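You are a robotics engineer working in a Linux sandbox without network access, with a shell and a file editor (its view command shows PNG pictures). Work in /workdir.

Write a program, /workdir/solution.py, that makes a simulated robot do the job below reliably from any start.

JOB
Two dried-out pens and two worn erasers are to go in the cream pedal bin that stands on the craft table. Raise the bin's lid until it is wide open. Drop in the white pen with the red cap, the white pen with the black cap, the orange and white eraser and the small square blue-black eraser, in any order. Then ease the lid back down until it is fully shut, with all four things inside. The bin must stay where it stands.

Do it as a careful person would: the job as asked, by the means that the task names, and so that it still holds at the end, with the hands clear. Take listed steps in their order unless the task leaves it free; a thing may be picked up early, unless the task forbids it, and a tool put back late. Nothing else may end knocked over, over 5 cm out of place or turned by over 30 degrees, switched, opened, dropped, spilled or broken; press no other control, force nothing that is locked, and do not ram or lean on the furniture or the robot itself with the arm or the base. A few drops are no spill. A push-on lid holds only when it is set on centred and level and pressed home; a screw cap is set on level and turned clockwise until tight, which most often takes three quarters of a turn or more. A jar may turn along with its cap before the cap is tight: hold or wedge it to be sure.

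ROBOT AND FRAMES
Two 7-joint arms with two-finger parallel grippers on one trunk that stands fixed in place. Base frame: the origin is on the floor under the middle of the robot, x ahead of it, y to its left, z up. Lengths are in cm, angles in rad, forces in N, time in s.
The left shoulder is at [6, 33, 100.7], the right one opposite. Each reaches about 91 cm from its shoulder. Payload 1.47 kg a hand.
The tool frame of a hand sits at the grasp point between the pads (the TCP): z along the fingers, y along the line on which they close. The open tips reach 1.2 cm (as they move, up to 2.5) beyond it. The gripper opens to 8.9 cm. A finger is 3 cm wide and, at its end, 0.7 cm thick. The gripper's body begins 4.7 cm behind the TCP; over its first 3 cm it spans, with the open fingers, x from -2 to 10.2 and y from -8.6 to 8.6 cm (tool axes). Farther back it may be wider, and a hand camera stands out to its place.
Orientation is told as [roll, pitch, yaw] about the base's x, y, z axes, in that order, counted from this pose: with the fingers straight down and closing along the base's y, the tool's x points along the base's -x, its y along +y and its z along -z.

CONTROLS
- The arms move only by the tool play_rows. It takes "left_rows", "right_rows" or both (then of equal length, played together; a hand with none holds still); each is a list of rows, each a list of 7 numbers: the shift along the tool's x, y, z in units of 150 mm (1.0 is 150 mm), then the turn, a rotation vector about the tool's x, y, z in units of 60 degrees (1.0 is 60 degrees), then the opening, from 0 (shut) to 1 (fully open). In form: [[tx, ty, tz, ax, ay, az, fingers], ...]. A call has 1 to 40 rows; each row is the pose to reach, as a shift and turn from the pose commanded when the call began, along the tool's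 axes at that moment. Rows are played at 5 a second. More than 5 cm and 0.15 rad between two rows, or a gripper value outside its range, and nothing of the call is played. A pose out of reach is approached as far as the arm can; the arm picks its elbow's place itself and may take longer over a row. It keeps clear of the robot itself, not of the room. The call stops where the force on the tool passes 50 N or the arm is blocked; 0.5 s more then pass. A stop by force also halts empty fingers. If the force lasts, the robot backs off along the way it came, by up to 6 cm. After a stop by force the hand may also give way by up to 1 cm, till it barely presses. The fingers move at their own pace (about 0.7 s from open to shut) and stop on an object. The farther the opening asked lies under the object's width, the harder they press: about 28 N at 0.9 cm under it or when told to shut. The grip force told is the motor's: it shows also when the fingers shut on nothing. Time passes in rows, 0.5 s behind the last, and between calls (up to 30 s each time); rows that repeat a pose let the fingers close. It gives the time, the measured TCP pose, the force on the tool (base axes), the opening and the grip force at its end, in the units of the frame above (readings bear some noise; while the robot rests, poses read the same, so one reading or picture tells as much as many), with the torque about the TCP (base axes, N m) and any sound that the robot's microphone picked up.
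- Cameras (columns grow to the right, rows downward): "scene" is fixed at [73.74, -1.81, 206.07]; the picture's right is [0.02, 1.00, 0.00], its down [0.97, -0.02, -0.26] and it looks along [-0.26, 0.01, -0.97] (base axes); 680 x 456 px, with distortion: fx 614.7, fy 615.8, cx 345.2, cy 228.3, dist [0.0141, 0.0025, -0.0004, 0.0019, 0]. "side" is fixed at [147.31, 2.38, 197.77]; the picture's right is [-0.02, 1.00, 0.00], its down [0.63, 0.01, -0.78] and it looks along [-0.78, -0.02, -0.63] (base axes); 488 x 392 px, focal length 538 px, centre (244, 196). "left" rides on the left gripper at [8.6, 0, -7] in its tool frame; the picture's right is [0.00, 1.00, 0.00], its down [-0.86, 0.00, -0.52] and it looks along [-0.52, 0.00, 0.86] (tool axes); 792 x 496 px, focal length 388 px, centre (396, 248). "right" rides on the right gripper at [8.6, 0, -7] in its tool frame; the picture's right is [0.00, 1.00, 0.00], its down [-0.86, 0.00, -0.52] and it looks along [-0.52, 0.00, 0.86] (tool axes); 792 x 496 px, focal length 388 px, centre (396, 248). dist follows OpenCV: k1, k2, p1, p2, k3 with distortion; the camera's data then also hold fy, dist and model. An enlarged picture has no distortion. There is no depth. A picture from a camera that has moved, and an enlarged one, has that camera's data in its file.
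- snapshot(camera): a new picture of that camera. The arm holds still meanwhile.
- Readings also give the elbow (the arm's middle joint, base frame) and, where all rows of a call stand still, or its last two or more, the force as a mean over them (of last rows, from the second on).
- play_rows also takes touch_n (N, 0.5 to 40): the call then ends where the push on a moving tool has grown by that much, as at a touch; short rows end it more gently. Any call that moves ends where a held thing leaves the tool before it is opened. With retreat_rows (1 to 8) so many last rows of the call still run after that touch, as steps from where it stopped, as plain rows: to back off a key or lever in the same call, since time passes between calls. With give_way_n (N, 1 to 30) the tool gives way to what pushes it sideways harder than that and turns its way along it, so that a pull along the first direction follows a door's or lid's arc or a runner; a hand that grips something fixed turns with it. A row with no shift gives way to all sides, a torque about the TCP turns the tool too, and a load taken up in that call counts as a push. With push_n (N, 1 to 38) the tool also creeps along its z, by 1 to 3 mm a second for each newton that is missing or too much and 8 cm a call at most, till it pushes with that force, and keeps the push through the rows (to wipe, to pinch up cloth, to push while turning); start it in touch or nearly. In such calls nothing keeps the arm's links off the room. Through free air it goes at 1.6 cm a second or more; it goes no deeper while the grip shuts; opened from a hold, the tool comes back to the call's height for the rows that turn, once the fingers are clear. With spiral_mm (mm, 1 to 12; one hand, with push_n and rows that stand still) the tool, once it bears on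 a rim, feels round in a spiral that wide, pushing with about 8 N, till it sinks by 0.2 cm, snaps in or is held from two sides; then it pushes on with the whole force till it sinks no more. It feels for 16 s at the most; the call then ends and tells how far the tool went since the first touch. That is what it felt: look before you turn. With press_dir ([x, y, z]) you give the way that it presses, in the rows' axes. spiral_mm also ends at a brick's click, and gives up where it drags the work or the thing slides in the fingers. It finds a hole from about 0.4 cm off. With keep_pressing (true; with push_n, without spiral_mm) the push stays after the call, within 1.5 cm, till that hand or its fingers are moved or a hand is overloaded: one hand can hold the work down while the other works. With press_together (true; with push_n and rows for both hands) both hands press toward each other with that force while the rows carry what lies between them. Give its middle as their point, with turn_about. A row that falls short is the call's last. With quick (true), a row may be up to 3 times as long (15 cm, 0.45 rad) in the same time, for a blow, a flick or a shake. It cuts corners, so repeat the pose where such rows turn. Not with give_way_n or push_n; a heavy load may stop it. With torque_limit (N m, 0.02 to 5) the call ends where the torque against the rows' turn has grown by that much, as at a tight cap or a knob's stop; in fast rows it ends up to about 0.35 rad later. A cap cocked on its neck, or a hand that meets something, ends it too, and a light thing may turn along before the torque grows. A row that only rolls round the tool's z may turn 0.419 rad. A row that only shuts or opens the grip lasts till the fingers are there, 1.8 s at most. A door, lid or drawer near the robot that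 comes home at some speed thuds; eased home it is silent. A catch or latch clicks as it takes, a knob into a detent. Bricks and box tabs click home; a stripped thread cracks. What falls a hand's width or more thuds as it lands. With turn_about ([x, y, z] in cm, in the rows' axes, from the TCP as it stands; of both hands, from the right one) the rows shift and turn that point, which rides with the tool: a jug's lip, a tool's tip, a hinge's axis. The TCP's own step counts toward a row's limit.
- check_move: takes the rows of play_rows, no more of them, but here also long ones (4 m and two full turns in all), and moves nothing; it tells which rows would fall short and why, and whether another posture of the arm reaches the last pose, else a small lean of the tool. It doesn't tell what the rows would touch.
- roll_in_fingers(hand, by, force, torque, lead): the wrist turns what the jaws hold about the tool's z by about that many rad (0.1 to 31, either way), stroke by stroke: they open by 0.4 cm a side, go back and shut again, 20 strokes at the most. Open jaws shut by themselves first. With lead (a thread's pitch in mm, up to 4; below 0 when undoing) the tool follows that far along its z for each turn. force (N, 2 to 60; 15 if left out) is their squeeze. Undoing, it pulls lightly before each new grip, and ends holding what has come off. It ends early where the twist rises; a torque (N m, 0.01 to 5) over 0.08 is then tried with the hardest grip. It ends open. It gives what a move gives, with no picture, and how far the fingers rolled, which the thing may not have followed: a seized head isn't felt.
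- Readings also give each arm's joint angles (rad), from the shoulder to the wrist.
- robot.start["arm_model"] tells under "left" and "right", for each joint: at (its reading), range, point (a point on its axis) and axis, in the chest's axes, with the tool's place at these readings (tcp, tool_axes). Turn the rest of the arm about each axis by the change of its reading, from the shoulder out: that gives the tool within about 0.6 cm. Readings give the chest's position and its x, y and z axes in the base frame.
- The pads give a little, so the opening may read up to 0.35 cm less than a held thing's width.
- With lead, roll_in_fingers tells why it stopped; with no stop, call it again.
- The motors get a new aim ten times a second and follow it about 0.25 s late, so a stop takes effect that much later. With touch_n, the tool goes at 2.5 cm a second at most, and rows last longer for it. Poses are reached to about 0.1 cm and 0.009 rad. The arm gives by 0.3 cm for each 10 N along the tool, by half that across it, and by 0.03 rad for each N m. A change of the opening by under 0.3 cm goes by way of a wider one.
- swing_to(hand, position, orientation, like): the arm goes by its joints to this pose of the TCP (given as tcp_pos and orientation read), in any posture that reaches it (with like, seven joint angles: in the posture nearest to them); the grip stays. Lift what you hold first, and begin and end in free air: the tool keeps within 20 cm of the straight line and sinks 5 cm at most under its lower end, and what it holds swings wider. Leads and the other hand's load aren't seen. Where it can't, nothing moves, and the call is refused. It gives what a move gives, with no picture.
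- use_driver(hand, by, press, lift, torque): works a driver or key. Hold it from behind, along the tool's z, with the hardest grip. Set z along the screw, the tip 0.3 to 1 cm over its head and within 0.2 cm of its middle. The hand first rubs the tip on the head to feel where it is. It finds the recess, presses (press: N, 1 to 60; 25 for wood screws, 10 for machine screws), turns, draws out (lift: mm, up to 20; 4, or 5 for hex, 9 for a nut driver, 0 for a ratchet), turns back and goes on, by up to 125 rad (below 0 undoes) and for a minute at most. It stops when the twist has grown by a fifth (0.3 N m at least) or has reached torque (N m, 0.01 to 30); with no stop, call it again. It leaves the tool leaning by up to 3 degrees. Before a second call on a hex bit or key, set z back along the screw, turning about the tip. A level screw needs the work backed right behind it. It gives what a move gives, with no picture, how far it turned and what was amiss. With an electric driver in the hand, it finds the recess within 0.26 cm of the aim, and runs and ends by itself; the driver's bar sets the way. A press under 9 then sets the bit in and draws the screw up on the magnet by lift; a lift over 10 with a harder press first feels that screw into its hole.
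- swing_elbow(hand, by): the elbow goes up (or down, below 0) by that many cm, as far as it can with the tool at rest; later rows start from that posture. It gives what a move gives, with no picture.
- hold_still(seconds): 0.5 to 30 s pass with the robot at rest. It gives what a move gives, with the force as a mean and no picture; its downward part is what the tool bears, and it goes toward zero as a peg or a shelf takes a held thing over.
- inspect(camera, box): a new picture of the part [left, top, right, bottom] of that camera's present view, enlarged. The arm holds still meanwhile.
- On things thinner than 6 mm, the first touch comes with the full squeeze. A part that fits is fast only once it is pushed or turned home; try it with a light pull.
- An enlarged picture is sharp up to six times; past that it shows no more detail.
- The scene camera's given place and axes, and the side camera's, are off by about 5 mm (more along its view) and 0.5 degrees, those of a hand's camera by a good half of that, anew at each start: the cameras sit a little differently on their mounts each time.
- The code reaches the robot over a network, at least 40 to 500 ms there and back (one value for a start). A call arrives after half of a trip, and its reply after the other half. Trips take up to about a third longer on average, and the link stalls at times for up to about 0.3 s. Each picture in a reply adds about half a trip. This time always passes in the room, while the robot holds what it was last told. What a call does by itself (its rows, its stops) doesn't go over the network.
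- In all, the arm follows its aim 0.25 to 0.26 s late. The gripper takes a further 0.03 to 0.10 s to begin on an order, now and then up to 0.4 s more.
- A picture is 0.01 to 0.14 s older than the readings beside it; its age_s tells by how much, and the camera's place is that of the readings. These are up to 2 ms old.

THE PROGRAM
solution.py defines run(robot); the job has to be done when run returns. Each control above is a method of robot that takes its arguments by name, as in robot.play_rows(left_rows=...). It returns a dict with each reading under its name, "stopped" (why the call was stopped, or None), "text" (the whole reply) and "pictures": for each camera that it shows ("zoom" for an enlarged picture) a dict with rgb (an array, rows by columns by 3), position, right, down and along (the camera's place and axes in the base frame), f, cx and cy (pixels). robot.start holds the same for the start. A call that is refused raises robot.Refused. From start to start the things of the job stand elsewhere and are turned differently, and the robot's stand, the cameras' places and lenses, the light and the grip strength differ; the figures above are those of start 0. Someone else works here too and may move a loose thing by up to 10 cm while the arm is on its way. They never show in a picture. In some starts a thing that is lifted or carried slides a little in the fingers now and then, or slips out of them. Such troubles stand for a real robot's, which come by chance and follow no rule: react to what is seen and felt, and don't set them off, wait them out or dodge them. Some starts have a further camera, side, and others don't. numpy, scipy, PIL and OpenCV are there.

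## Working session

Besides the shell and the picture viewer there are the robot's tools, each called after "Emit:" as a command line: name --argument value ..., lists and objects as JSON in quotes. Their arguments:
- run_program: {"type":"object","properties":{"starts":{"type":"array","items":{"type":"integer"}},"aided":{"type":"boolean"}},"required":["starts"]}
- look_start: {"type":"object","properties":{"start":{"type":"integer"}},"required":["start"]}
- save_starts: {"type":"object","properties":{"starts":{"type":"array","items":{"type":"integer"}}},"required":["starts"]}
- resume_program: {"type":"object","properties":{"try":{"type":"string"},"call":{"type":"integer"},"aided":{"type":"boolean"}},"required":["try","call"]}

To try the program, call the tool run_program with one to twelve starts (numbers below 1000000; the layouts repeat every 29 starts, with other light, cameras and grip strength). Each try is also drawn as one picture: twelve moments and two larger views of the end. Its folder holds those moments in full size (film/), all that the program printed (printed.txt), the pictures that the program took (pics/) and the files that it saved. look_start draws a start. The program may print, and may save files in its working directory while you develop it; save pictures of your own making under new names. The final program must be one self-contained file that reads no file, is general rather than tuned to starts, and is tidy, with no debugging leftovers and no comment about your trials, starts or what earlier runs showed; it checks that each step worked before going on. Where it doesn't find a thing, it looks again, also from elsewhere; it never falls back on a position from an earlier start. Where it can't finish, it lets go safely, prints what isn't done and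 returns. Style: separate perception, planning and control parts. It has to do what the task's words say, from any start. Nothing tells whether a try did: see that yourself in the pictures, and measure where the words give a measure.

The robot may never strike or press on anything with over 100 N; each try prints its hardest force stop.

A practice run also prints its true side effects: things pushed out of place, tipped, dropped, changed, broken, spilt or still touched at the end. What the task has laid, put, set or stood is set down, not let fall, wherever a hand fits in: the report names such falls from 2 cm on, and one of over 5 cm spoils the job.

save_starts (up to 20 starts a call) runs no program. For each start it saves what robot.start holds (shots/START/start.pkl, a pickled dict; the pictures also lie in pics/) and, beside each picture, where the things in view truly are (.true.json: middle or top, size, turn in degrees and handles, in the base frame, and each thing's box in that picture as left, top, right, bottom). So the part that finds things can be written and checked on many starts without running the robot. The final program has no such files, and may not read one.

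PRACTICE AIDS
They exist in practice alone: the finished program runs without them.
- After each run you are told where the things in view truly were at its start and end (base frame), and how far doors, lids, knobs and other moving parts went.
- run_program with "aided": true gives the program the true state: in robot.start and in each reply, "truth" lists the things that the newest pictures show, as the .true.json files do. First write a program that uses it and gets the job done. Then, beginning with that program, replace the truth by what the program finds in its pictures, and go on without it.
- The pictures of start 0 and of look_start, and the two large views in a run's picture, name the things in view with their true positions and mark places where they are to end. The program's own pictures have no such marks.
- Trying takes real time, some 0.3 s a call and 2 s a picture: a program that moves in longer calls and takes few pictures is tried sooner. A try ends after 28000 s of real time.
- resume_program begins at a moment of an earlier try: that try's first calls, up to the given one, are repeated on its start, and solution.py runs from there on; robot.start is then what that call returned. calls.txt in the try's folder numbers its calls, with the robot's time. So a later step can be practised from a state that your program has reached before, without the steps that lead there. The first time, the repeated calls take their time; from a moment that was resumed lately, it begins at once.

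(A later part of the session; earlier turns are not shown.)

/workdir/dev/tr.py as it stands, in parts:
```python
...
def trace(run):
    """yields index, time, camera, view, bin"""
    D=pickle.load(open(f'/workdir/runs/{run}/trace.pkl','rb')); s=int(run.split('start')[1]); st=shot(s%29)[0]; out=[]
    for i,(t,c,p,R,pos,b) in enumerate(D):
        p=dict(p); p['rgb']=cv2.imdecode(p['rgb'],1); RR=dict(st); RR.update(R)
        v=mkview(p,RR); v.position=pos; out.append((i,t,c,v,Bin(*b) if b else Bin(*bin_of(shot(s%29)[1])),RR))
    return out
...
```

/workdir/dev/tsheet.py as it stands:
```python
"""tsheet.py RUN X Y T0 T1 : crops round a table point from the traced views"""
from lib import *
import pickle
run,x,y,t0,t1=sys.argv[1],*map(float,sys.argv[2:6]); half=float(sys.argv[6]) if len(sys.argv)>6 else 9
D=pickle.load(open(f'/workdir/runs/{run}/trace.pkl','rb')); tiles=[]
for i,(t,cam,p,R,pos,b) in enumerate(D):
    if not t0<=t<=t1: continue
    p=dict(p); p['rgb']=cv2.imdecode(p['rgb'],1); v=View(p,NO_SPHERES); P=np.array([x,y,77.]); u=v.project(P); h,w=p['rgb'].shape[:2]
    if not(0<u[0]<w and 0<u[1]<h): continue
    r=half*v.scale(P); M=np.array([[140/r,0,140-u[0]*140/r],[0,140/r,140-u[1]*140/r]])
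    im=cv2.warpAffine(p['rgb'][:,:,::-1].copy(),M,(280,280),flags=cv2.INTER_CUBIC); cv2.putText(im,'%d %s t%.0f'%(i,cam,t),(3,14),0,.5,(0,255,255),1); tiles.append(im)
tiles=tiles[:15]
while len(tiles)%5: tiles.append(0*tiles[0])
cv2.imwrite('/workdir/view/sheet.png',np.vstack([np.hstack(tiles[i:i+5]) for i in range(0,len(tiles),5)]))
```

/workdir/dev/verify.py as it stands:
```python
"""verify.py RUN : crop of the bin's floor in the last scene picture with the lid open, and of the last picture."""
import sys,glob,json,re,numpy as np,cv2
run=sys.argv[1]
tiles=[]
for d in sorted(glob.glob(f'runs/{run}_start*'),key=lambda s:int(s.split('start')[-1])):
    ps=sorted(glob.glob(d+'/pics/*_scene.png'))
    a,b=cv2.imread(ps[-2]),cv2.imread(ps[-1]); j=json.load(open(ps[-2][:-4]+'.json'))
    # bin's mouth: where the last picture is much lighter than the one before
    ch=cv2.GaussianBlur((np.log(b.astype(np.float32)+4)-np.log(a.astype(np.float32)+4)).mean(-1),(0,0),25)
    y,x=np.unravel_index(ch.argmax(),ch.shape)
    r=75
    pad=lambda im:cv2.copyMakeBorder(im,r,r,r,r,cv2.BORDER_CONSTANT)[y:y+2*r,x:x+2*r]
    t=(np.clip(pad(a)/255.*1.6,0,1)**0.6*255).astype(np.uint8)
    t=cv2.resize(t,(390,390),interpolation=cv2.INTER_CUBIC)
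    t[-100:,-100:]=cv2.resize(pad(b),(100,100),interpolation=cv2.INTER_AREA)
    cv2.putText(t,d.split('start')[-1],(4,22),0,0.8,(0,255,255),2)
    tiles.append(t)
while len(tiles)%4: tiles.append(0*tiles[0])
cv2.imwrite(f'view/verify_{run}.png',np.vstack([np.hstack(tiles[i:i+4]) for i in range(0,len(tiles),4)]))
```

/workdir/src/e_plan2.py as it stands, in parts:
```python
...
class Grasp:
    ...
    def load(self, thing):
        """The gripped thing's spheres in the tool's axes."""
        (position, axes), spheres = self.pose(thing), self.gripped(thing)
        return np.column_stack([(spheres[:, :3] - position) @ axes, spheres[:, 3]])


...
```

Emit:
run_program --starts '[161,162,163,164,165,166,167,168,169,170,171,173]'

```text
start 161: the program ran to its end; ended at 425 s after 149 calls; force stops 0; side effects: none; picture: runs/052_start161/film.png
truly, at the start (base frame, cm): pedal bin lid middle [64.9, -5.0, 112.3], turned to -0.0 degrees (shut 0.0, open 94.0); eraser middle [46.6, 8.8, 76.6], turned 153.0 degrees; pedal bin middle [65.0, -5.0, 93.2], turned -90.0 degrees; navy eraser block middle [45.0, -13.6, 76.6], turned -72.0 degrees; black fine liner middle [47.1, -24.7, 76.6], turned 0.0 degrees; red fine liner middle [46.0, 26.4, 76.6], turned 0.0 degrees
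truly, at the end (base frame, cm): pedal bin lid middle [64.9, -5.0, 112.3], turned to -0.0 degrees (shut 0.0, open 94.0); pedal bin middle [65.0, -5.0, 93.2], turned -90.0 degrees; navy eraser block middle [64.9, -5.1, 79.0], turned -117.0 degrees
truly, parts that move: pedal bin lid turns from 0 (shut) to 94 (open) degrees: -0 at the start, -0 to 94 on the way, -0 at the end; pedal turns from 0 (shut) to 6 (open) degrees: -0 at the start, -0 to -0 on the way, -0 at the end; heat tool switch slides from 0 (shut) to 8 (open) mm: 0 at the start, 0 to 0 on the way, 0 at the end; stamp cleaner pump slides from 0 (shut) to 6 (open) mm: -0 at the start, -0 to -0 on the way, -0 at the end
Done: all four things are in the bin and its lid is shut.

start 162: the program ran to its end; ended at 380 s after 142 calls; force stops 0; side effects: none; picture: runs/052_start162/film.png
truly, at the start (base frame, cm): pedal bin lid middle [59.9, -30.0, 112.3], turned to -0.0 degrees (shut 0.0, open 94.0); eraser middle [63.5, -13.4, 76.6], turned 17.0 degrees; pedal bin middle [60.0, -30.0, 93.2], turned -90.0 degrees; navy eraser block middle [47.1, -51.5, 76.6], turned 123.0 degrees; black fine liner middle [42.1, -49.7, 76.6], turned 0.0 degrees; red fine liner middle [41.0, 1.4, 76.6], turned 0.0 degrees; pedal middle [45.0, -30.0, 79.9], turned to -0.0 degrees (shut 0.0, open 6.0)
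truly, at the end (base frame, cm): pedal bin lid middle [59.9, -30.0, 112.3], turned to -0.0 degrees (shut 0.0, open 94.0); eraser middle [57.0, -27.3, 79.0], turned -46.0 degrees; pedal bin middle [60.0, -30.0, 93.2], turned -90.0 degrees; navy eraser block middle [57.3, -28.8, 80.1], turned -124.0 degrees; black fine liner middle [61.1, -28.6, 79.0], turned -46.0 degrees; red fine liner middle [64.2, -34.5, 79.0], turned 133.0 degrees
truly, parts that move: pedal bin lid turns from 0 (shut) to 94 (open) degrees: -0 at the start, -0 to 94 on the way, -0 at the end; pedal turns from 0 (shut) to 6 (open) degrees: -0 at the start, -0 to -0 on the way, -0 at the end; heat tool switch slides from 0 (shut) to 8 (open) mm: 0 at the start, 0 to 0 on the way, 0 at the end; stamp cleaner pump slides from 0 (shut) to 6 (open) mm: -0 at the start, -0 to -0 on the way, -0 at the end
Not done gently: a thud was heard while the lid was moved.
Done: all four things are in the bin and its lid is shut.

start 163: the program ran to its end; ended at 417 s after 144 calls; force stops 0; side effects: none; picture: runs/052_start163/film.png
truly, at the start (base frame, cm): pedal bin lid middle [48.4, -0.9, 112.3], turned to -0.0 degrees (shut 0.0, open 94.0); eraser middle [47.6, 40.0, 76.6], turned -116.0 degrees; pedal bin middle [48.4, -0.8, 93.2], turned -8.0 degrees; navy eraser block middle [41.8, -42.5, 76.6], turned 84.0 degrees; black fine liner middle [37.1, -24.7, 76.6], turned 0.0 degrees; red fine liner middle [36.0, 26.4, 76.6], turned 0.0 degrees
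truly, at the end (base frame, cm): pedal bin lid middle [48.4, -0.9, 112.3], turned to -0.0 degrees (shut 0.0, open 94.0); eraser middle [48.4, -2.6, 79.7], turned -143.0 degrees; pedal bin middle [48.4, -0.8, 93.2], turned -8.0 degrees; navy eraser block middle [49.1, 0.5, 79.8], turned 37.0 degrees; black fine liner middle [53.8, 5.4, 79.0], turned 39.0 degrees; red fine liner middle [46.7, -3.8, 79.0], turned -133.0 degrees
truly, parts that move: pedal bin lid turns from 0 (shut) to 94 (open) degrees: -0 at the start, -0 to 94 on the way, -0 at the end; pedal turns from 0 (shut) to 6 (open) degrees: -0 at the start, -0 to -0 on the way, -0 at the end; stamping platform lid turns from 0 (shut) to 115 (open) degrees: -0.2 at the start, -0.2 to -0.2 on the way, -0.2 at the end; heat tool switch slides from 0 (shut) to 8 (open) mm: 0 at the start, 0 to 0 on the way, 0 at the end
Done: all four things are in the bin and its lid is shut.

start 164: the program ran to its end; ended at 489 s after 172 calls; force stops 0; side effects: none; picture: runs/052_start164/film.png
truly, at the start (base frame, cm): pedal bin lid middle [58.3, 7.2, 112.3], turned to -0.0 degrees (shut 0.0, open 94.0); eraser middle [67.9, 23.6, 76.6], turned 175.0 degrees; pedal bin middle [58.3, 7.1, 93.2], turned 178.0 degrees; navy eraser block middle [65.8, -30.3, 76.6], turned 62.0 degrees; black fine liner middle [57.1, -14.7, 76.6], turned 0.0 degrees; red fine liner middle [56.0, 36.4, 76.6], turned 0.0 degrees
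truly, at the end (base frame, cm): pedal bin lid middle [58.3, 7.2, 112.3], turned to -0.0 degrees (shut 0.0, open 94.0); eraser middle [56.1, 7.3, 79.0], turned 35.0 degrees; pedal bin middle [58.3, 7.1, 93.2], turned 178.0 degrees; navy eraser block middle [59.5, 4.5, 79.8], turned -97.0 degrees
truly, parts that move: pedal bin lid turns from 0 (shut) to 94 (open) degrees: -0 at the start, -0 to 94 on the way, -0 at the end; pedal turns from 0 (shut) to 6 (open) degrees: -0 at the start, -0 to -0 on the way, -0 at the end; heat tool switch slides from 0 (shut) to 8 (open) mm: 0 at the start, 0 to 0 on the way, 0 at the end; stamp cleaner pump slides from 0 (shut) to 6 (open) mm: -0 at the start, -0 to -0 on the way, -0 at the end; seal press lever turns from 24 (shut) to 0 (open) degrees: 24 at the start, 24 to 24 on the way, 24 at the end
Done: all four things are in the bin and its lid is shut.

start 165: the program ran to its end; ended at 431 s after 156 calls; force stops 0; side effects: none; picture: runs/052_start165/film.png
truly, at the start (base frame, cm): pedal bin lid middle [62.1, 10.1, 112.3], turned to -0.0 degrees (shut 0.0, open 94.0); eraser middle [41.5, 20.5, 76.6], turned -135.0 degrees; pedal bin middle [62.0, 10.1, 93.2], turned 105.0 degrees; navy eraser block middle [46.2, -24.2, 76.6], turned 108.0 degrees; black fine liner middle [47.1, -14.7, 76.6], turned 0.0 degrees; red fine liner middle [46.0, 36.4, 76.6], turned 0.0 degrees
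truly, at the end (base frame, cm): pedal bin lid middle [62.1, 10.1, 112.3], turned to -0.0 degrees (shut 0.0, open 94.0); eraser middle [57.3, 11.2, 79.0], turned -147.0 degrees; pedal bin middle [62.0, 10.1, 93.2], turned 105.0 degrees; navy eraser block middle [65.3, 7.9, 79.5], turned -168.0 degrees; black fine liner middle [62.9, 9.9, 79.0], turned 171.0 degrees; red fine liner middle [67.1, 9.6, 79.0], turned 0.0 degrees
truly, parts that move: pedal bin lid turns from 0 (shut) to 94 (open) degrees: -0 at the start, -0 to 94 on the way, -0 at the end; pedal turns from 0 (shut) to 6 (open) degrees: -0 at the start, -0 to -0 on the way, -0 at the end; heat tool switch slides from 0 (shut) to 8 (open) mm: 0 at the start, 0 to 0 on the way, 0 at the end; stamp cleaner pump slides from 0 (shut) to 6 (open) mm: -0 at the start, -0 to -0 on the way, -0 at the end
Done: all four things are in the bin and its lid is shut.

start 166: the program ran to its end; ended at 425 s after 145 calls; force stops 0; side effects: none; picture: runs/052_start166/film.png
truly, at the start (base frame, cm): pedal bin lid middle [52.9, 5.8, 112.3], turned to -0.0 degrees (shut 0.0, open 94.0); eraser middle [45.8, 41.6, 76.6], turned 58.0 degrees; pedal bin middle [52.9, 5.7, 93.2], turned -173.0 degrees; navy eraser block middle [43.7, -23.3, 76.6], turned 13.0 degrees; black fine liner middle [37.1, -19.7, 76.6], turned 0.0 degrees; red fine liner middle [36.0, 31.4, 76.6], turned 0.0 degrees
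truly, at the end (base frame, cm): pedal bin lid middle [52.9, 5.8, 112.3], turned to -0.0 degrees (shut 0.0, open 94.0); eraser middle [57.6, 5.4, 79.6], turned -104.0 degrees; pedal bin middle [52.9, 5.7, 93.2], turned -173.0 degrees; navy eraser block middle [55.5, 8.0, 79.8], turned 108.0 degrees; black fine liner middle [49.2, 8.4, 79.9], turned -53.0 degrees; red fine liner middle [53.9, 5.3, 79.0], turned 42.0 degrees
truly, parts that move: pedal bin lid turns from 0 (shut) to 94 (open) degrees: -0 at the start, -0 to 94 on the way, -0 at the end; pedal turns from 0 (shut) to 6 (open) degrees: -0 at the start, -0 to -0 on the way, -0 at the end; heat tool switch slides from 0 (shut) to 8 (open) mm: 0 at the start, 0 to 0 on the way, 0 at the end; stamp cleaner pump slides from 0 (shut) to 6 (open) mm: -0 at the start, -0 to -0 on the way, -0 at the end; stamping platform lid turns from 0 (shut) to 115 (open) degrees: -0.2 at the start, -0.2 to -0.2 on the way, -0.2 at the end
Done: all four things are in the bin and its lid is shut.

start 167: the program ran to its end; ended at 905 s after 378 calls; force stops 0; side effects: none; picture: runs/052_start167/film.png
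truly, at the start (base frame, cm): pedal bin lid middle [43.6, 4.9, 112.3], turned to -0.0 degrees (shut 0.0, open 94.0); eraser middle [43.7, 28.8, 76.6], turned -151.0 degrees; pedal bin middle [43.6, 4.8, 93.2], turned 178.0 degrees; navy eraser block middle [49.7, -33.6, 76.6], turned -78.0 degrees; black fine liner middle [37.1, -19.7, 76.6], turned 0.0 degrees; red fine liner middle [36.0, 31.4, 76.6], turned 0.0 degrees
truly, at the end (base frame, cm): pedal bin lid middle [43.6, 4.9, 112.3], turned to -0.0 degrees (shut 0.0, open 94.0); eraser middle [41.6, 5.1, 79.0], turned -57.0 degrees; pedal bin middle [43.6, 4.8, 93.2], turned 178.0 degrees; navy eraser block middle [43.8, 10.9, 79.0], turned 54.0 degrees
truly, parts that move: pedal bin lid turns from 0 (shut) to 94 (open) degrees: -0 at the start, -0 to 94 on the way, -0 at the end; pedal turns from 0 (shut) to 6 (open) degrees: -0 at the start, -0 to -0 on the way, -0 at the end; heat tool switch slides from 0 (shut) to 8 (open) mm: 0 at the start, 0 to 0 on the way, 0 at the end; stamp cleaner pump slides from 0 (shut) to 6 (open) mm: -0 at the start, -0 to -0 on the way, -0 at the end; stamping platform lid turns from 0 (shut) to 115 (open) degrees: -0.2 at the start, -0.2 to -0.2 on the way, -0.2 at the end; tag punch lever turns from 24 (shut) to 0 (open) degrees: 24 at the start, 24 to 24 on the way, 24 at the end; ribbon drawer slides from 0 (shut) to 95 (open) mm: 0 at the start, 0 to 0 on the way, 0 at the end; seal press lever turns from 24 (shut) to 0 (open) degrees: 24 at the start, 24 to 24 on the way, 24 at the end
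The orange and white eraser has slipped out of the fingers.
The orange and white eraser has slipped out of the fingers.
Done: all four things are in the bin and its lid is shut.

start 168: the program ran to its end; ended at 469 s after 164 calls; force stops 0; side effects: none; picture: runs/052_start168/film.png
truly, at the start (base frame, cm): pedal bin lid middle [52.9, -1.3, 112.3], turned to -0.0 degrees (shut 0.0, open 94.0); eraser middle [46.9, 16.5, 76.6], turned 110.0 degrees; pedal bin middle [52.9, -1.2, 93.2], turned -2.0 degrees; navy eraser block middle [36.7, -37.0, 76.6], turned -71.0 degrees; black fine liner middle [37.1, -24.7, 76.6], turned 0.0 degrees; red fine liner middle [36.0, 26.4, 76.6], turned 0.0 degrees
truly, at the end (base frame, cm): pedal bin lid middle [52.9, -1.3, 112.3], turned to -0.0 degrees (shut 0.0, open 94.0); eraser middle [58.2, -1.4, 79.0], turned -147.0 degrees; pedal bin middle [52.9, -1.2, 93.2], turned -2.0 degrees; navy eraser block middle [58.7, 4.7, 79.0], turned -64.0 degrees
truly, parts that move: pedal bin lid turns from 0 (shut) to 94 (open) degrees: -0 at the start, -0 to 94 on the way, -0 at the end; pedal turns from 0 (shut) to 6 (open) degrees: -0 at the start, -0 to -0 on the way, -0 at the end; stamping platform lid turns from 0 (shut) to 115 (open) degrees: -0.2 at the start, -0.2 to -0.2 on the way, -0.2 at the end; heat tool switch slides from 0 (shut) to 8 (open) mm: 0 at the start, 0 to 0 on the way, 0 at the end; stamp cleaner pump slides from 0 (shut) to 6 (open) mm: -0 at the start, -0 to -0 on the way, -0 at the end; seal press lever turns from 24 (shut) to 0 (open) degrees: 24 at the start, 24 to 24 on the way, 24 at the end
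The pen with the black cap has slipped out of the fingers.
Done: all four things are in the bin and its lid is shut.

start 169: the program ran to its end; ended at 444 s after 153 calls; force stops 0; side effects: none; picture: runs/052_start169/film.png
truly, at the start (base frame, cm): pedal bin lid middle [45.8, 5.9, 112.3], turned to -0.0 degrees (shut 0.0, open 94.0); eraser middle [45.4, 42.7, 76.6], turned 13.0 degrees; pedal bin middle [45.8, 5.8, 93.2], turned -161.0 degrees; navy eraser block middle [45.5, -35.2, 76.6], turned -143.0 degrees; black fine liner middle [37.1, -19.7, 76.6], turned 0.0 degrees; red fine liner middle [36.0, 31.4, 76.6], turned 0.0 degrees
truly, at the end (base frame, cm): pedal bin lid middle [45.8, 5.9, 112.3], turned to -0.0 degrees (shut 0.0, open 94.0); eraser middle [47.9, 13.4, 79.0], turned -103.0 degrees; pedal bin middle [45.8, 5.8, 93.2], turned -161.0 degrees; navy eraser block middle [46.2, 5.7, 79.6], turned 157.0 degrees; black fine liner middle [45.5, 0.4, 79.8], turned 0.0 degrees; red fine liner middle [45.1, 4.2, 79.0], turned 43.0 degrees
truly, parts that move: pedal bin lid turns from 0 (shut) to 94 (open) degrees: -0 at the start, -0 to 94 on the way, -0 at the end; pedal turns from 0 (shut) to 6 (open) degrees: -0 at the start, -0 to -0 on the way, -0 at the end; heat tool switch slides from 0 (shut) to 8 (open) mm: 0 at the start, 0 to 0 on the way, 0 at the end; stamp cleaner pump slides from 0 (shut) to 6 (open) mm: -0 at the start, -0 to -0 on the way, -0 at the end; stamping platform lid turns from 0 (shut) to 115 (open) degrees: -0.2 at the start, -0.2 to -0.2 on the way, -0.2 at the end; seal press lever turns from 24 (shut) to 0 (open) degrees: 24 at the start, 24 to 24 on the way, 24 at the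 end
Done: all four things are in the bin and its lid is shut.

start 170: the program ran to its end; ended at 508 s after 164 calls; force stops 0; side effects: none; picture: runs/052_start170/film.png
truly, at the start (base frame, cm): pedal bin lid middle [56.8, -11.9, 112.3], turned to -0.0 degrees (shut 0.0, open 94.0); eraser middle [60.6, 29.9, 76.6], turned -30.0 degrees; pedal bin middle [56.8, -11.8, 93.2], turned 3.0 degrees; navy eraser block middle [68.5, -35.5, 76.6], turned 39.0 degrees; black fine liner middle [47.1, -34.7, 76.6], turned 0.0 degrees; red fine liner middle [46.0, 16.4, 76.6], turned 0.0 degrees
truly, at the end (base frame, cm): pedal bin lid middle [56.8, -11.9, 112.3], turned to -0.0 degrees (shut 0.0, open 94.0); eraser middle [61.8, -12.7, 79.0], turned -149.0 degrees; pedal bin middle [56.8, -11.8, 93.2], turned 3.0 degrees; navy eraser block middle [56.9, -13.2, 79.0], turned 96.0 degrees
truly, parts that move: pedal bin lid turns from 0 (shut) to 94 (open) degrees: -0 at the start, -0 to 94 on the way, -0 at the end; pedal turns from 0 (shut) to 6 (open) degrees: -0 at the start, -0 to -0 on the way, -0 at the end; stamping platform lid turns from 0 (shut) to 115 (open) degrees: -0.2 at the start, -0.2 to -0.2 on the way, -0.2 at the end; heat tool switch slides from 0 (shut) to 8 (open) mm: 0 at the start, 0 to 0 on the way, 0 at the end; stamp cleaner pump slides from 0 (shut) to 6 (open) mm: -0 at the start, -0 to -0 on the way, -0 at the end
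The blue-black eraser has slipped out of the fingers.
Done: all four things are in the bin and its lid is shut.

start 171: the program ran to its end; ended at 486 s after 170 calls; force stops 0; side effects: none; picture: runs/052_start171/film.png
truly, at the start (base frame, cm): pedal bin lid middle [67.1, -1.0, 112.3], turned to -0.0 degrees (shut 0.0, open 94.0); eraser middle [44.2, 11.0, 76.6], turned -80.0 degrees; pedal bin middle [67.0, -1.0, 93.2], turned 93.0 degrees; navy eraser block middle [57.6, -27.4, 76.6], turned -130.0 degrees; black fine liner middle [47.1, -24.7, 76.6], turned 0.0 degrees; red fine liner middle [46.0, 26.4, 76.6], turned 0.0 degrees
truly, at the end (base frame, cm): pedal bin lid middle [67.1, -1.0, 112.3], turned to -0.0 degrees (shut 0.0, open 94.0); eraser middle [72.5, -2.3, 79.5], turned 158.0 degrees; pedal bin middle [67.0, -1.0, 93.2], turned 93.0 degrees; navy eraser block middle [67.2, -1.6, 79.8], turned 155.0 degrees
truly, parts that move: pedal bin lid turns from 0 (shut) to 94 (open) degrees: -0 at the start, -0 to 94 on the way, -0 at the end; pedal turns from 0 (shut) to 6 (open) degrees: -0 at the start, -0 to -0 on the way, -0 at the end; stamping platform lid turns from 0 (shut) to 115 (open) degrees: -0.2 at the start, -0.2 to -0.2 on the way, -0.2 at the end; heat tool switch slides from 0 (shut) to 8 (open) mm: 0 at the start, 0 to 0 on the way, 0 at the end; stamp cleaner pump slides from 0 (shut) to 6 (open) mm: -0 at the start, -0 to -0 on the way, -0 at the end
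Done: all four things are in the bin and its lid is shut.

start 173: the program ran to its end; ended at 513 s after 168 calls; force stops 0; side effects: none; picture: runs/052_start173/film.png
truly, at the start (base frame, cm): pedal bin lid middle [63.0, 4.6, 112.3], turned to -0.0 degrees (shut 0.0, open 94.0); eraser middle [57.7, 24.3, 76.6], turned 65.0 degrees; pedal bin middle [62.9, 4.6, 93.2], turned 76.0 degrees; navy eraser block middle [62.2, -33.1, 76.6], turned 55.0 degrees; black fine liner middle [52.1, -19.7, 76.6], turned 0.0 degrees; red fine liner middle [51.0, 31.4, 76.6], turned 0.0 degrees
truly, at the end (base frame, cm): pedal bin lid middle [63.0, 4.6, 112.3], turned to -0.0 degrees (shut 0.0, open 94.0); eraser middle [55.1, 6.6, 79.5], turned -9.0 degrees; pedal bin middle [62.9, 4.6, 93.2], turned 76.0 degrees; navy eraser block middle [63.5, 7.1, 79.0], turned -140.0 degrees
truly, parts that move: pedal bin lid turns from 0 (shut) to 94 (open) degrees: -0 at the start, -0 to 94 on the way, -0 at the end; pedal turns from 0 (shut) to 6 (open) degrees: -0 at the start, -0 to -0 on the way, -0 at the end; stamp cleaner pump slides from 0 (shut) to 6 (open) mm: -0 at the start, -0 to -0 on the way, -0 at the end; heat tool switch slides from 0 (shut) to 8 (open) mm: 0 at the start, 0 to 0 on the way, 0 at the end; seal press lever turns from 24 (shut) to 0 (open) degrees: 24 at the start, 24 to 24 on the way, 24 at the end
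The blue-black eraser has slipped out of the fingers.
Done: all four things are in the bin and its lid is shut.
```

```bash
cd /workdir; OMP_NUM_THREADS=1 python dev/verify.py 052; for s in 162 167; do cat runs/052_start$s/log.txt; done; grep -n -i thud runs/052_start162/calls.txt | cut -c1-200; sed -n '/^FORK\|^CREEP/p' src/*.py; grep -n "class LidPlan" -A75 src/d_plan.py src/e_plan2.py | cut -d- -f3- | head -120
```

```text
L(52,-30) L(52,-30) BIN 60.37 -29.95 yaw 180.9 (+90: -89.1) n=6 
ARC right c4.9 0>94 t=56 seen 93 AFAR 
red ca t=71 (40.6 2.3 90 s1.00) 0.9/s1.00 1.0/s1.00 r c2.1 q0[0,0,0,0,0] w1.11 R0.7^119 g <thud> 
black  t=128 (41.8 -49.3 90 s1.00) 0.5/s1.00 0.6/s1.00 r c4.6 q0[0,-2,-3,0,0] w1.14 R1.1^122 g g g <thud> 
orange t=196 (64.0 -13.3 19 s0.95) 0.4/s1.00 0.4/s0.97 r c12.0 q1[-2,-3,0,0,0] w6.50 R0.4^118 g <thud> 
blue-b t=253 (47.3 -51.5 32 s0.95) 0.4/s0.85 0.3/s0.91 r c4.2 q0[0,2,0,0,0] w2.77 R0.7^121 g <thud> <thud> 
ARC right c4.1 94>0 t=369 seen 0 
cpu 43 t 380
L(44,13) L(44,13) BIN 43.47 4.76 yaw 88.4 (+90: 178.4) n=6 
ARC right c0.9 0>94 t=64 seen 94 AFAR 
red ca t=90 (36.1 31.4 90 s1.00) 0.3/s0.99 0.3/s0.86 l c3.0 q0[0,1,0,0,0] w1.10 R0.7^117 g <thud> 
black  t=146 (36.9 -19.1 89 s1.00) 0.3/s0.95 0.5/s0.92 r c8.6 q0[0,0,0,0,0] w1.13 R5.3^143 g <thud> 
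orange t=218 (43.8 28.9 -151 s1.00) 0.6/s1.00 0.7/s0.99 l c2.4 q0[0,0,0,0,0] NOGRIP AFAR 
orange t=269 (47.7 24.8 -164 s0.66) (48.1 23.7 -162 s0.64) (48.1 23.7 -163 s0.67) l c8.4 q1[-7,0,0,0,0] w6.38 
  NOTARR t=308 left the held thing left th [ -0.   -0.7 -12.1] [0.0, 0.1, 0.7] w0.00 NOTIN [48. 24. 76.] notgained AFAR L(48,24) L(48,25) L(54,23) L(33,23) L(45,46) L(64,5) L(22,5) L(72,46) L(54,-13) L(33,-13) L(45,-46) L(72,-46) 
orange t=440 None None l c12.4 q0[0,0,-9,0,0] NOGRIP AFAR L(48,24) L(48,25) L(48,25) L(49,24) L(54,23) L(33,23) L(45,46) L(64,5) L(22,5) L(72,46) L(54,-13) L(33,-13) L(45,-46) L(72,-46) 
orange t=596 None 0.6/s0.41 0.5/s0.45 l c10.8 q0[0,2,9,0,0] w2.22 
  NOTARR t=631 left the held thing left th [-1.1 -1.  -6.2] [-0.2, -0.1, 1.7] w0.00 NOTIN [53. 27. 76.] notgained AFAR 
orange t=642 (49.7 24.6 -175 s0.75) 0.5/s0.79 l c7.8 q0[2,0,9,0,0] NOGRIP 
orange t=655 (49.8 24.1 -173 s0.79) 0.6/s0.78 l c8.6 q0[0,0,-9,0,0] NOGRIP 
orange t=673 (49.3 24.0 -174 s0.78) 0.2/s0.79 0.2/s0.79 l c10.6 q1[-9,0,-1,0,0] NOGRIP AFAR 
orange t=714 (50.6 26.5 -121 s0.85) 0.5/s0.92 0.4/s0.95 l c5.3 q0[0,3,0,0,0] w2.21 R0.5^118 g g <thud> 
blue-b t=760 (49.6 -33.2 12 s0.64) 0.4/s0.70 0.5/s0.76 r c7.4 q1[0,0,0,0,0] w2.85 R4.7^137 g <thud> 
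ARC right c0.9 94>0 t=889 seen 0 
cpu 178 t 905
FORK_PLAY = 0.9           # of the tab between the fingers
FORK_SPARE = 1.5          # more opening while the fingers come and go
FORK_BITE = 2.2           # how far the fingers reach past the tab's side edge
FORK_LID_GAP = 0.7        # between the fingers and the lid's edge
FORK_BACK_OFF = 7.0       # from the tab, where the hand comes and goes
FORK_PINCH = -0.4         # in place of the play, where the tab must not rattle
CREEP_FROM, CREEP_TO = np.radians([4.0, -0.1])     # the last of the lid's way down, which it goes very slowly
src/d_plan.py:294:class LidPlan:
    cost: float
    hand: str
    shut_shape: np.ndarray
    open_shape: np.ndarray
    posture: np.ndarray   # beside the tab, before the fingers go round it

    def shape(self, angle):
        return self.shut_shape + np.clip(angle / LID_OPEN, 0, 1) * (self.open_shape - self.shut_shape)

    def pose(self, bin_, angle, back=0.0):
        positions, axes = fork_poses(bin_, self.shape(angle), angle, back)
        return positions[0], axes[0]

    def opening(self, angle, play=FORK_PLAY):
        return float(fork_opening(self.shape(angle)[1], play))


def rate_lid_ways(space, now, raising, at_top, shut_shapes, open_shapes):
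    """Follows each way down the arc. Gives its cost and the posture that it begins in."""
    arm, hand = space.arm, hand_spheres(3.0, fingers=False)
    q, alive = at_top.copy(), np.arange(len(at_top))
    cost, worst = np.zeros(len(q)), np.full((len(q), 3), np.inf)
    for passed, (angle, back) in enumerate(LID_STATIONS):
        shapes = shut_shapes[alive] + angle / LID_OPEN * (open_shapes[alive] - shut_shapes[alive])
        here, good = track(arm, q[alive], *fork_poses(space.bin, shapes, angle, back))
        gap = replace(space, bin=replace(space.bin, lid=angle), hand=hand).clearance(here)
        q[alive] = here
        worst[alive] = np.minimum(worst[alive], np.column_stack([gap, arm.range_left(here), arm.agility(here)]))
        good &= (worst[alive, 0] > 0.4) & (worst[alive, 2] > 0.025)
        cost[alive[~good]] = NO_WAY + 3 * (len(LID_STATIONS) - passed)
        alive = alive[good]
        if not len(alive):
            break
    first = q if raising else at_top
    cost += (0.3 * posture_cost(arm, first, now) + 5 * shut_shapes[:, 1] ** 2 + 4 * open_shapes[:, 1] ** 2
             + np.abs(open_shapes - shut_shapes).sum(1) + np.maximum(0, [1.3, 0.4, 0.07] - worst) @ [4, 10, 60])
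    return cost, first


def plan_lid(space, now, raising, rng):
    """Ways for this arm to guide the lid through its whole arc, the best first.

    Random ways are rated, and the best ones are varied and rated again for a few rounds."""
    arm, plans = space.arm, []

    def random_shapes(side):
        return usable_shapes(rng.normal([1.55, 0.0], [0.45, 0.4], (len(side), 2))
                             * np.column_stack([side, np.ones(len(side))]), side)

    shapes = random_shapes(np.repeat([-1, 1], 200))
    q, index = postures_for(arm, now, *fork_poses(space.bin, shapes, *LID_STATIONS[0]), rng, tries=5)
    if not len(q):
        return []
    draws = rng.integers(len(q), size=1200)
    q, open_shapes = q[draws], shapes[index[draws]]
    shut_shapes = random_shapes(np.sign(open_shapes[:, 0]))
    for _ in range(7):
        cost, first = rate_lid_ways(space, now, raising, q, shut_shapes, open_shapes)
        order = np.argsort(cost)[:40]
        plans += [LidPlan(cost[i], arm.hand, shut_shapes[i], open_shapes[i], first[i])
                  for i in order if cost[i] < NO_WAY]
        if cost.min() < 1.5:
            break
        parents = np.repeat(order, 8)
        spread = np.tile(np.linspace(0, 1, 8), len(order))[:, None]
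        side = np.sign(open_shapes[parents, 0])
        shut_shapes = usable_shapes(shut_shapes[parents] + 0.25 * spread * rng.normal(size=(len(side), 2)), side)
        open_shapes = usable_shapes(open_shapes[parents] + 0.12 * spread * rng.normal(size=(len(side), 2)), side)
        q, _ = arm.solve(q[parents] + 0.35 * spread * rng.normal(size=(len(side), 7)),
                         *fork_poses(space.bin, open_shapes, *LID_STATIONS[0]), steps=15, margin=RANGE_MARGIN + 0.1)
    return sorted(plans, key=lambda plan: plan.cost)


def lid_way_is_clear(space, q, plan, raising):
    """Whether the arm can follow the plan from the posture that it has really come to."""
```

View /workdir/view/verify_052.png

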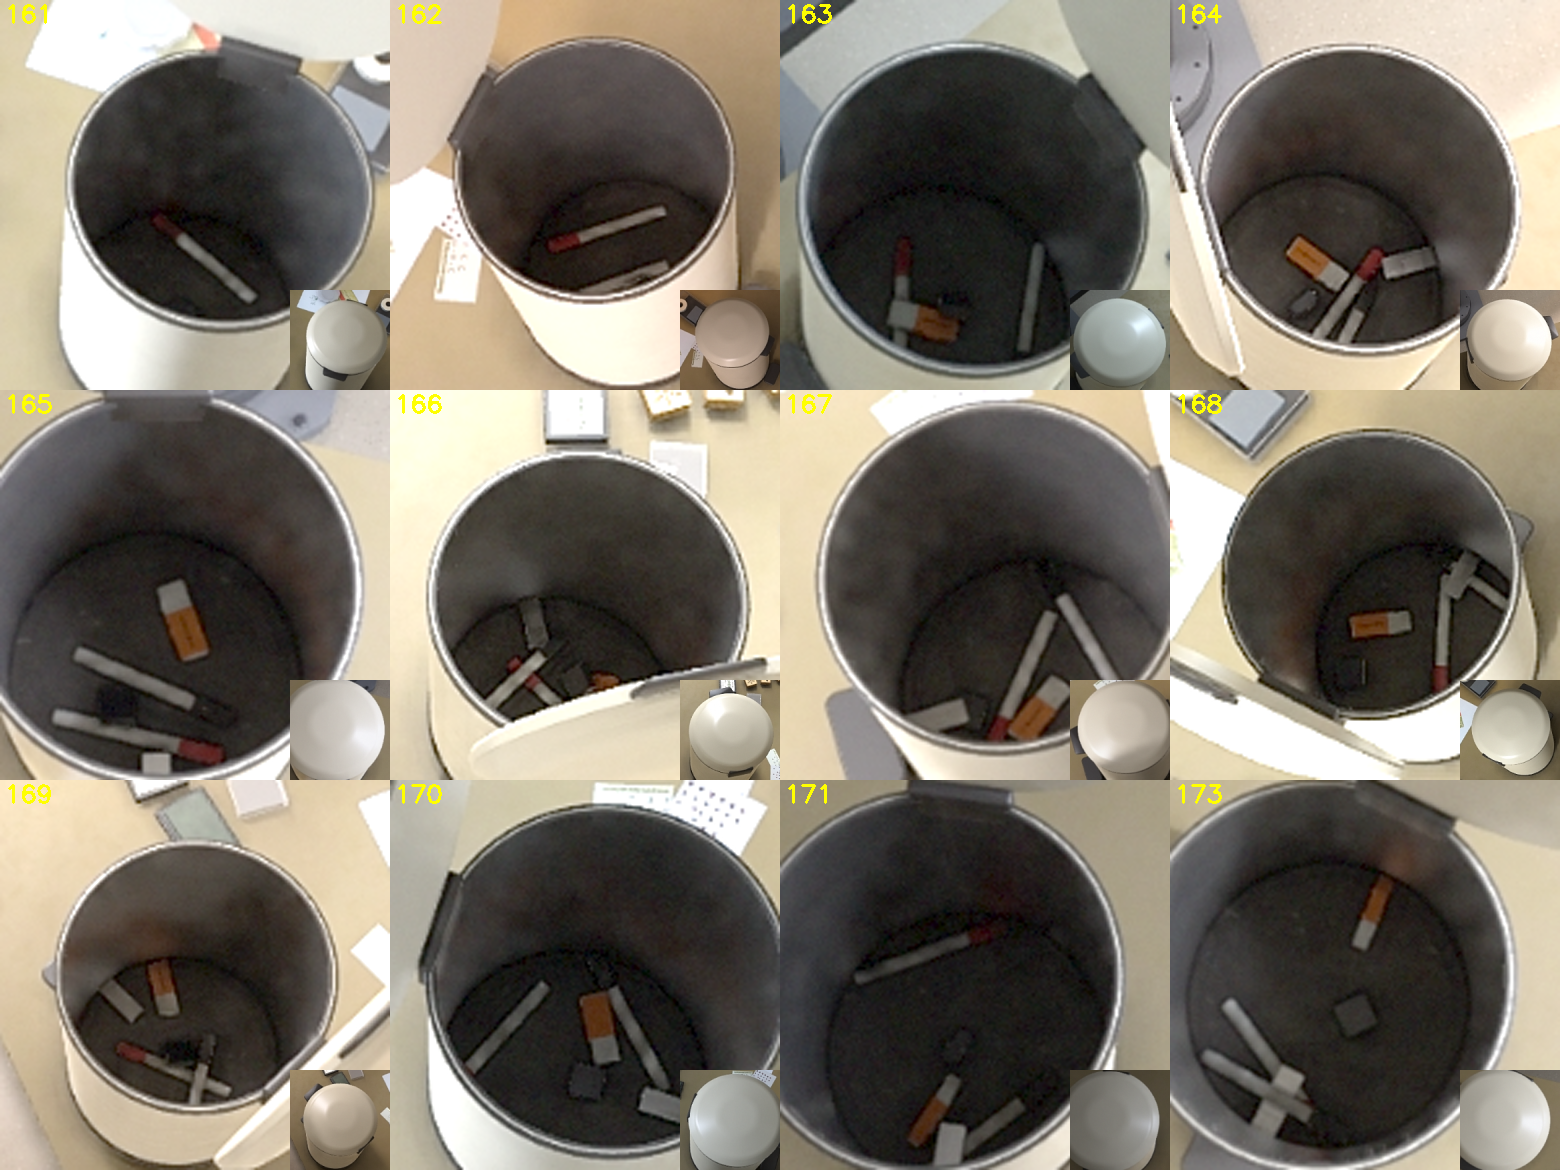

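```bash
cd /workdir; tail -22 runs/052_start162/calls.txt | cut -c1-250; sed -n 235,292p src/d_plan.py; ls runs/052_start162 runs/052_start161/film; cat runs/052_start161/log.txt
```

```text
121 317.2 s play_rows
122 319.7 s play_rows
123 321.0 s swing_elbow
124 325.9 s play_rows
125 327.0 s swing_elbow
126 330.6 s play_rows
127 332.0 s play_rows
128 333.8 s play_rows
129 337.2 s play_rows
130 340.7 s play_rows
131 345.2 s play_rows
132 349.3 s play_rows
133 353.3 s play_rows
134 356.7 s play_rows
135 358.5 s play_rows
136 359.9 s play_rows
137 368.7 s play_rows
138 370.6 s play_rows
139 374.5 s play_rows
140 378.5 s play_rows
141 379.6 s swing_elbow
142 379.9 s snapshot
    for position, axes in zip(*arm.pose(path)):
        q, _ = arm.solve(q, position, axes, steps=4)
        followed.append(q[0])
    followed = np.array(followed)
    sound = ((arm.apart(followed, path) < 7.0) & (np.abs(followed - path).max(1) < 0.8)
             & (arm.range_left(followed) > np.minimum(RANGE_MARGIN, arm.range_left(path)) - 0.06)
             & (space.clearance(followed) > np.minimum(1.5, space.clearance(path) - 0.8)))
    return len(path) if sound.all() else int(sound.argmin())


# ---- The lid ---------------------------------------------------------------------------
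# The fingers are set loosely round the tab, as a fork: they guide the lid but cannot drag the
# bin. A fork's shape is (azimuth, slant): how far round from the tab's front the hand comes,
# with the side as its sign, and how far it points out of the lid's plane.

FORK_PLAY = 0.9           # of the tab between the fingers
FORK_SPARE = 1.5          # more opening while the fingers come and go
FORK_BITE = 2.2           # how far the fingers reach past the tab's side edge
FORK_LID_GAP = 0.7        # between the fingers and the lid's edge
FORK_BACK_OFF = 7.0       # from the tab, where the hand comes and goes
FORK_PINCH = -0.4         # in place of the play, where the tab must not rattle
CREEP_FROM, CREEP_TO = np.radians([4.0, -0.1])     # the last of the lid's way down, which it goes very slowly
LID_STATIONS = ([(LID_OPEN, FORK_BACK_OFF), (LID_OPEN, FORK_BACK_OFF / 2)]
                + [(angle, 0.0) for angle in np.linspace(LID_OPEN, 0, 19)]
                + [(0.0, FORK_BACK_OFF / 2), (0.0, FORK_BACK_OFF)])


def usable_shapes(shapes, side):
    """The nearest shapes from this side in which both fingers have a good hold of the tab."""
    azimuth = np.clip(shapes[:, 0] * side, np.radians(25), np.radians(118))
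    most = np.interp(azimuth, np.radians([50, 70, 85]), np.radians([0, 15, 42]))
    return np.column_stack([azimuth * side, np.clip(shapes[:, 1], -most, most)])


def fork_opening(slant, play=FORK_PLAY):
    return (FORK_BITE * np.tan(np.abs(slant)) + TAB_THICKNESS + play) / np.cos(slant)


def fork_poses(bin_, shapes, angle, back=0.0):
    """Tool poses of forks (N, 2) round the tab at this angle of the lid, or drawn `back` from it."""
    azimuth, slant = np.atleast_2d(shapes).T
    side, opening = np.sign(azimuth)[:, None], fork_opening(slant)
    level = -heading(azimuth)
    outward = side * heading(azimuth - np.pi / 2)
    z = level * np.cos(slant)[:, None] + UP * np.sin(slant)[:, None]
    lead = (opening / 2 * np.sin(np.abs(slant)))[:, None]
    tips = lead * level + np.column_stack([0 * slant, (TAB_HALF_WIDTH - FORK_BITE) * np.sin(azimuth),
                                           TAB_RISE + FORK_BITE / 2 * np.tan(slant)])
    ahead = lead + FINGER_THICKNESS * np.sin(np.abs(slant))[:, None]
    inner_edge = ((tips + ahead * level - FINGER_HALF_WIDTH * outward)[:, None]
                  - np.linspace(0, 8, 17)[:, None] * level[:, None])
    clear = np.sqrt((BIN_RADIUS + FORK_LID_GAP) ** 2 - inner_edge[..., 1] ** 2)
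    tips[:, 0] += (clear - inner_edge[..., 0]).max(1) + BIN_RADIUS + 0.2 * back
    lid = bin_.lid_axes(angle)
    positions = bin_.hinge + (tips - (tip_reach(opening)[:, None] + back) * z) @ lid.T
    return positions, lid @ np.stack([outward, np.cross(z, outward), z], -1)


runs/052_start161/film:
00_0s.png
01_23s.png
02_49s.png
03_80s.png
04_94s.png
05_120s.png
06_143s.png
07_196s.png
08_247s.png
09_307s.png
10_378s.png
11_425s.png

runs/052_start162:
calls.txt
film
film.png
log.txt
pics
printed.txt
solution.py
trace.pkl
L(57,-5) L(57,-5) BIN 65.07 -4.90 yaw 181.5 (+90: -88.5) n=6 
ARC right c7.7 0>94 t=71 seen 95 AFAR 
red ca t=90 (46.1 26.5 90 s1.00) 0.5/s1.00 0.4/s1.00 r c3.5 q0[0,2,0,0,0] w1.13 R1.0^121 g <thud> 
black  t=143 (47.0 -24.4 90 s1.00) 0.4/s0.99 0.5/s0.75 r c3.4 q0[0,0,0,0,0] w1.11 R0.8^120 g <thud> 
orange t=197 (46.4 8.7 148 s0.98) 0.1/s1.00 0.3/s1.00 r c3.0 q0[0,0,0,0,0] w2.21 R1.1^121 g <thud> 
blue-b t=259 (45.0 -13.8 18 s0.87) 0.0/s0.86 0.1/s0.87 l c4.4 q0[0,0,-1,0,0] NOGRIP AFAR 
blue-b t=306 (41.2 -21.7 20 s0.71) 0.5/s0.82 0.6/s0.88 r c3.2 q1[0,0,0,0,0] w2.81 R1.0^117 g <thud> 
ARC right c7.5 94>0 t=413 seen 0 
cpu 70 t 424
```

```bash
cd /workdir/dev; export OMP_NUM_THREADS=1; python tsheet.py 052_start167 48.5 24.5 260 720 9; python - <<'E'
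import pickle
D=pickle.load(open('/workdir/runs/052_start167/trace.pkl','rb')); print([(i,d[1][0],round(d[0])) for i,d in enumerate(D) if 260<d[0]<720])
E
```

```text
[(18, 's', 269), (19, 's', 269), (20, 'l', 294), (21, 'l', 299), (22, 's', 329), (23, 's', 329), (24, 's', 329), (25, 'l', 339), (26, 'l', 342), (27, 'l', 348), (28, 'l', 360), (29, 'l', 370), (30, 'l', 376), (31, 'r', 388), (32, 'l', 404), (33, 'r', 419), (34, 'r', 425), (35, 'r', 432), (36, 'r', 440), (37, 'l', 467), (38, 's', 476), (39, 's', 476), (40, 'l', 484), (41, 'l', 487), (42, 'l', 490), (43, 'l', 494), (44, 'l', 498), (45, 'l', 508), (46, 'l', 513), (47, 'l', 519), (48, 'r', 535), (49, 'l', 552), (50, 'r', 574), (51, 'r', 583), (52, 'r', 591), (53, 'r', 596), (54, 'l', 616), (55, 'l', 621), (56, 's', 642), (57, 's', 642), (58, 's', 642), (59, 'l', 654), (60, 'l', 671), (61, 'l', 685), (62, 'l', 689), (63, 's', 714), (64, 's', 714)]
```

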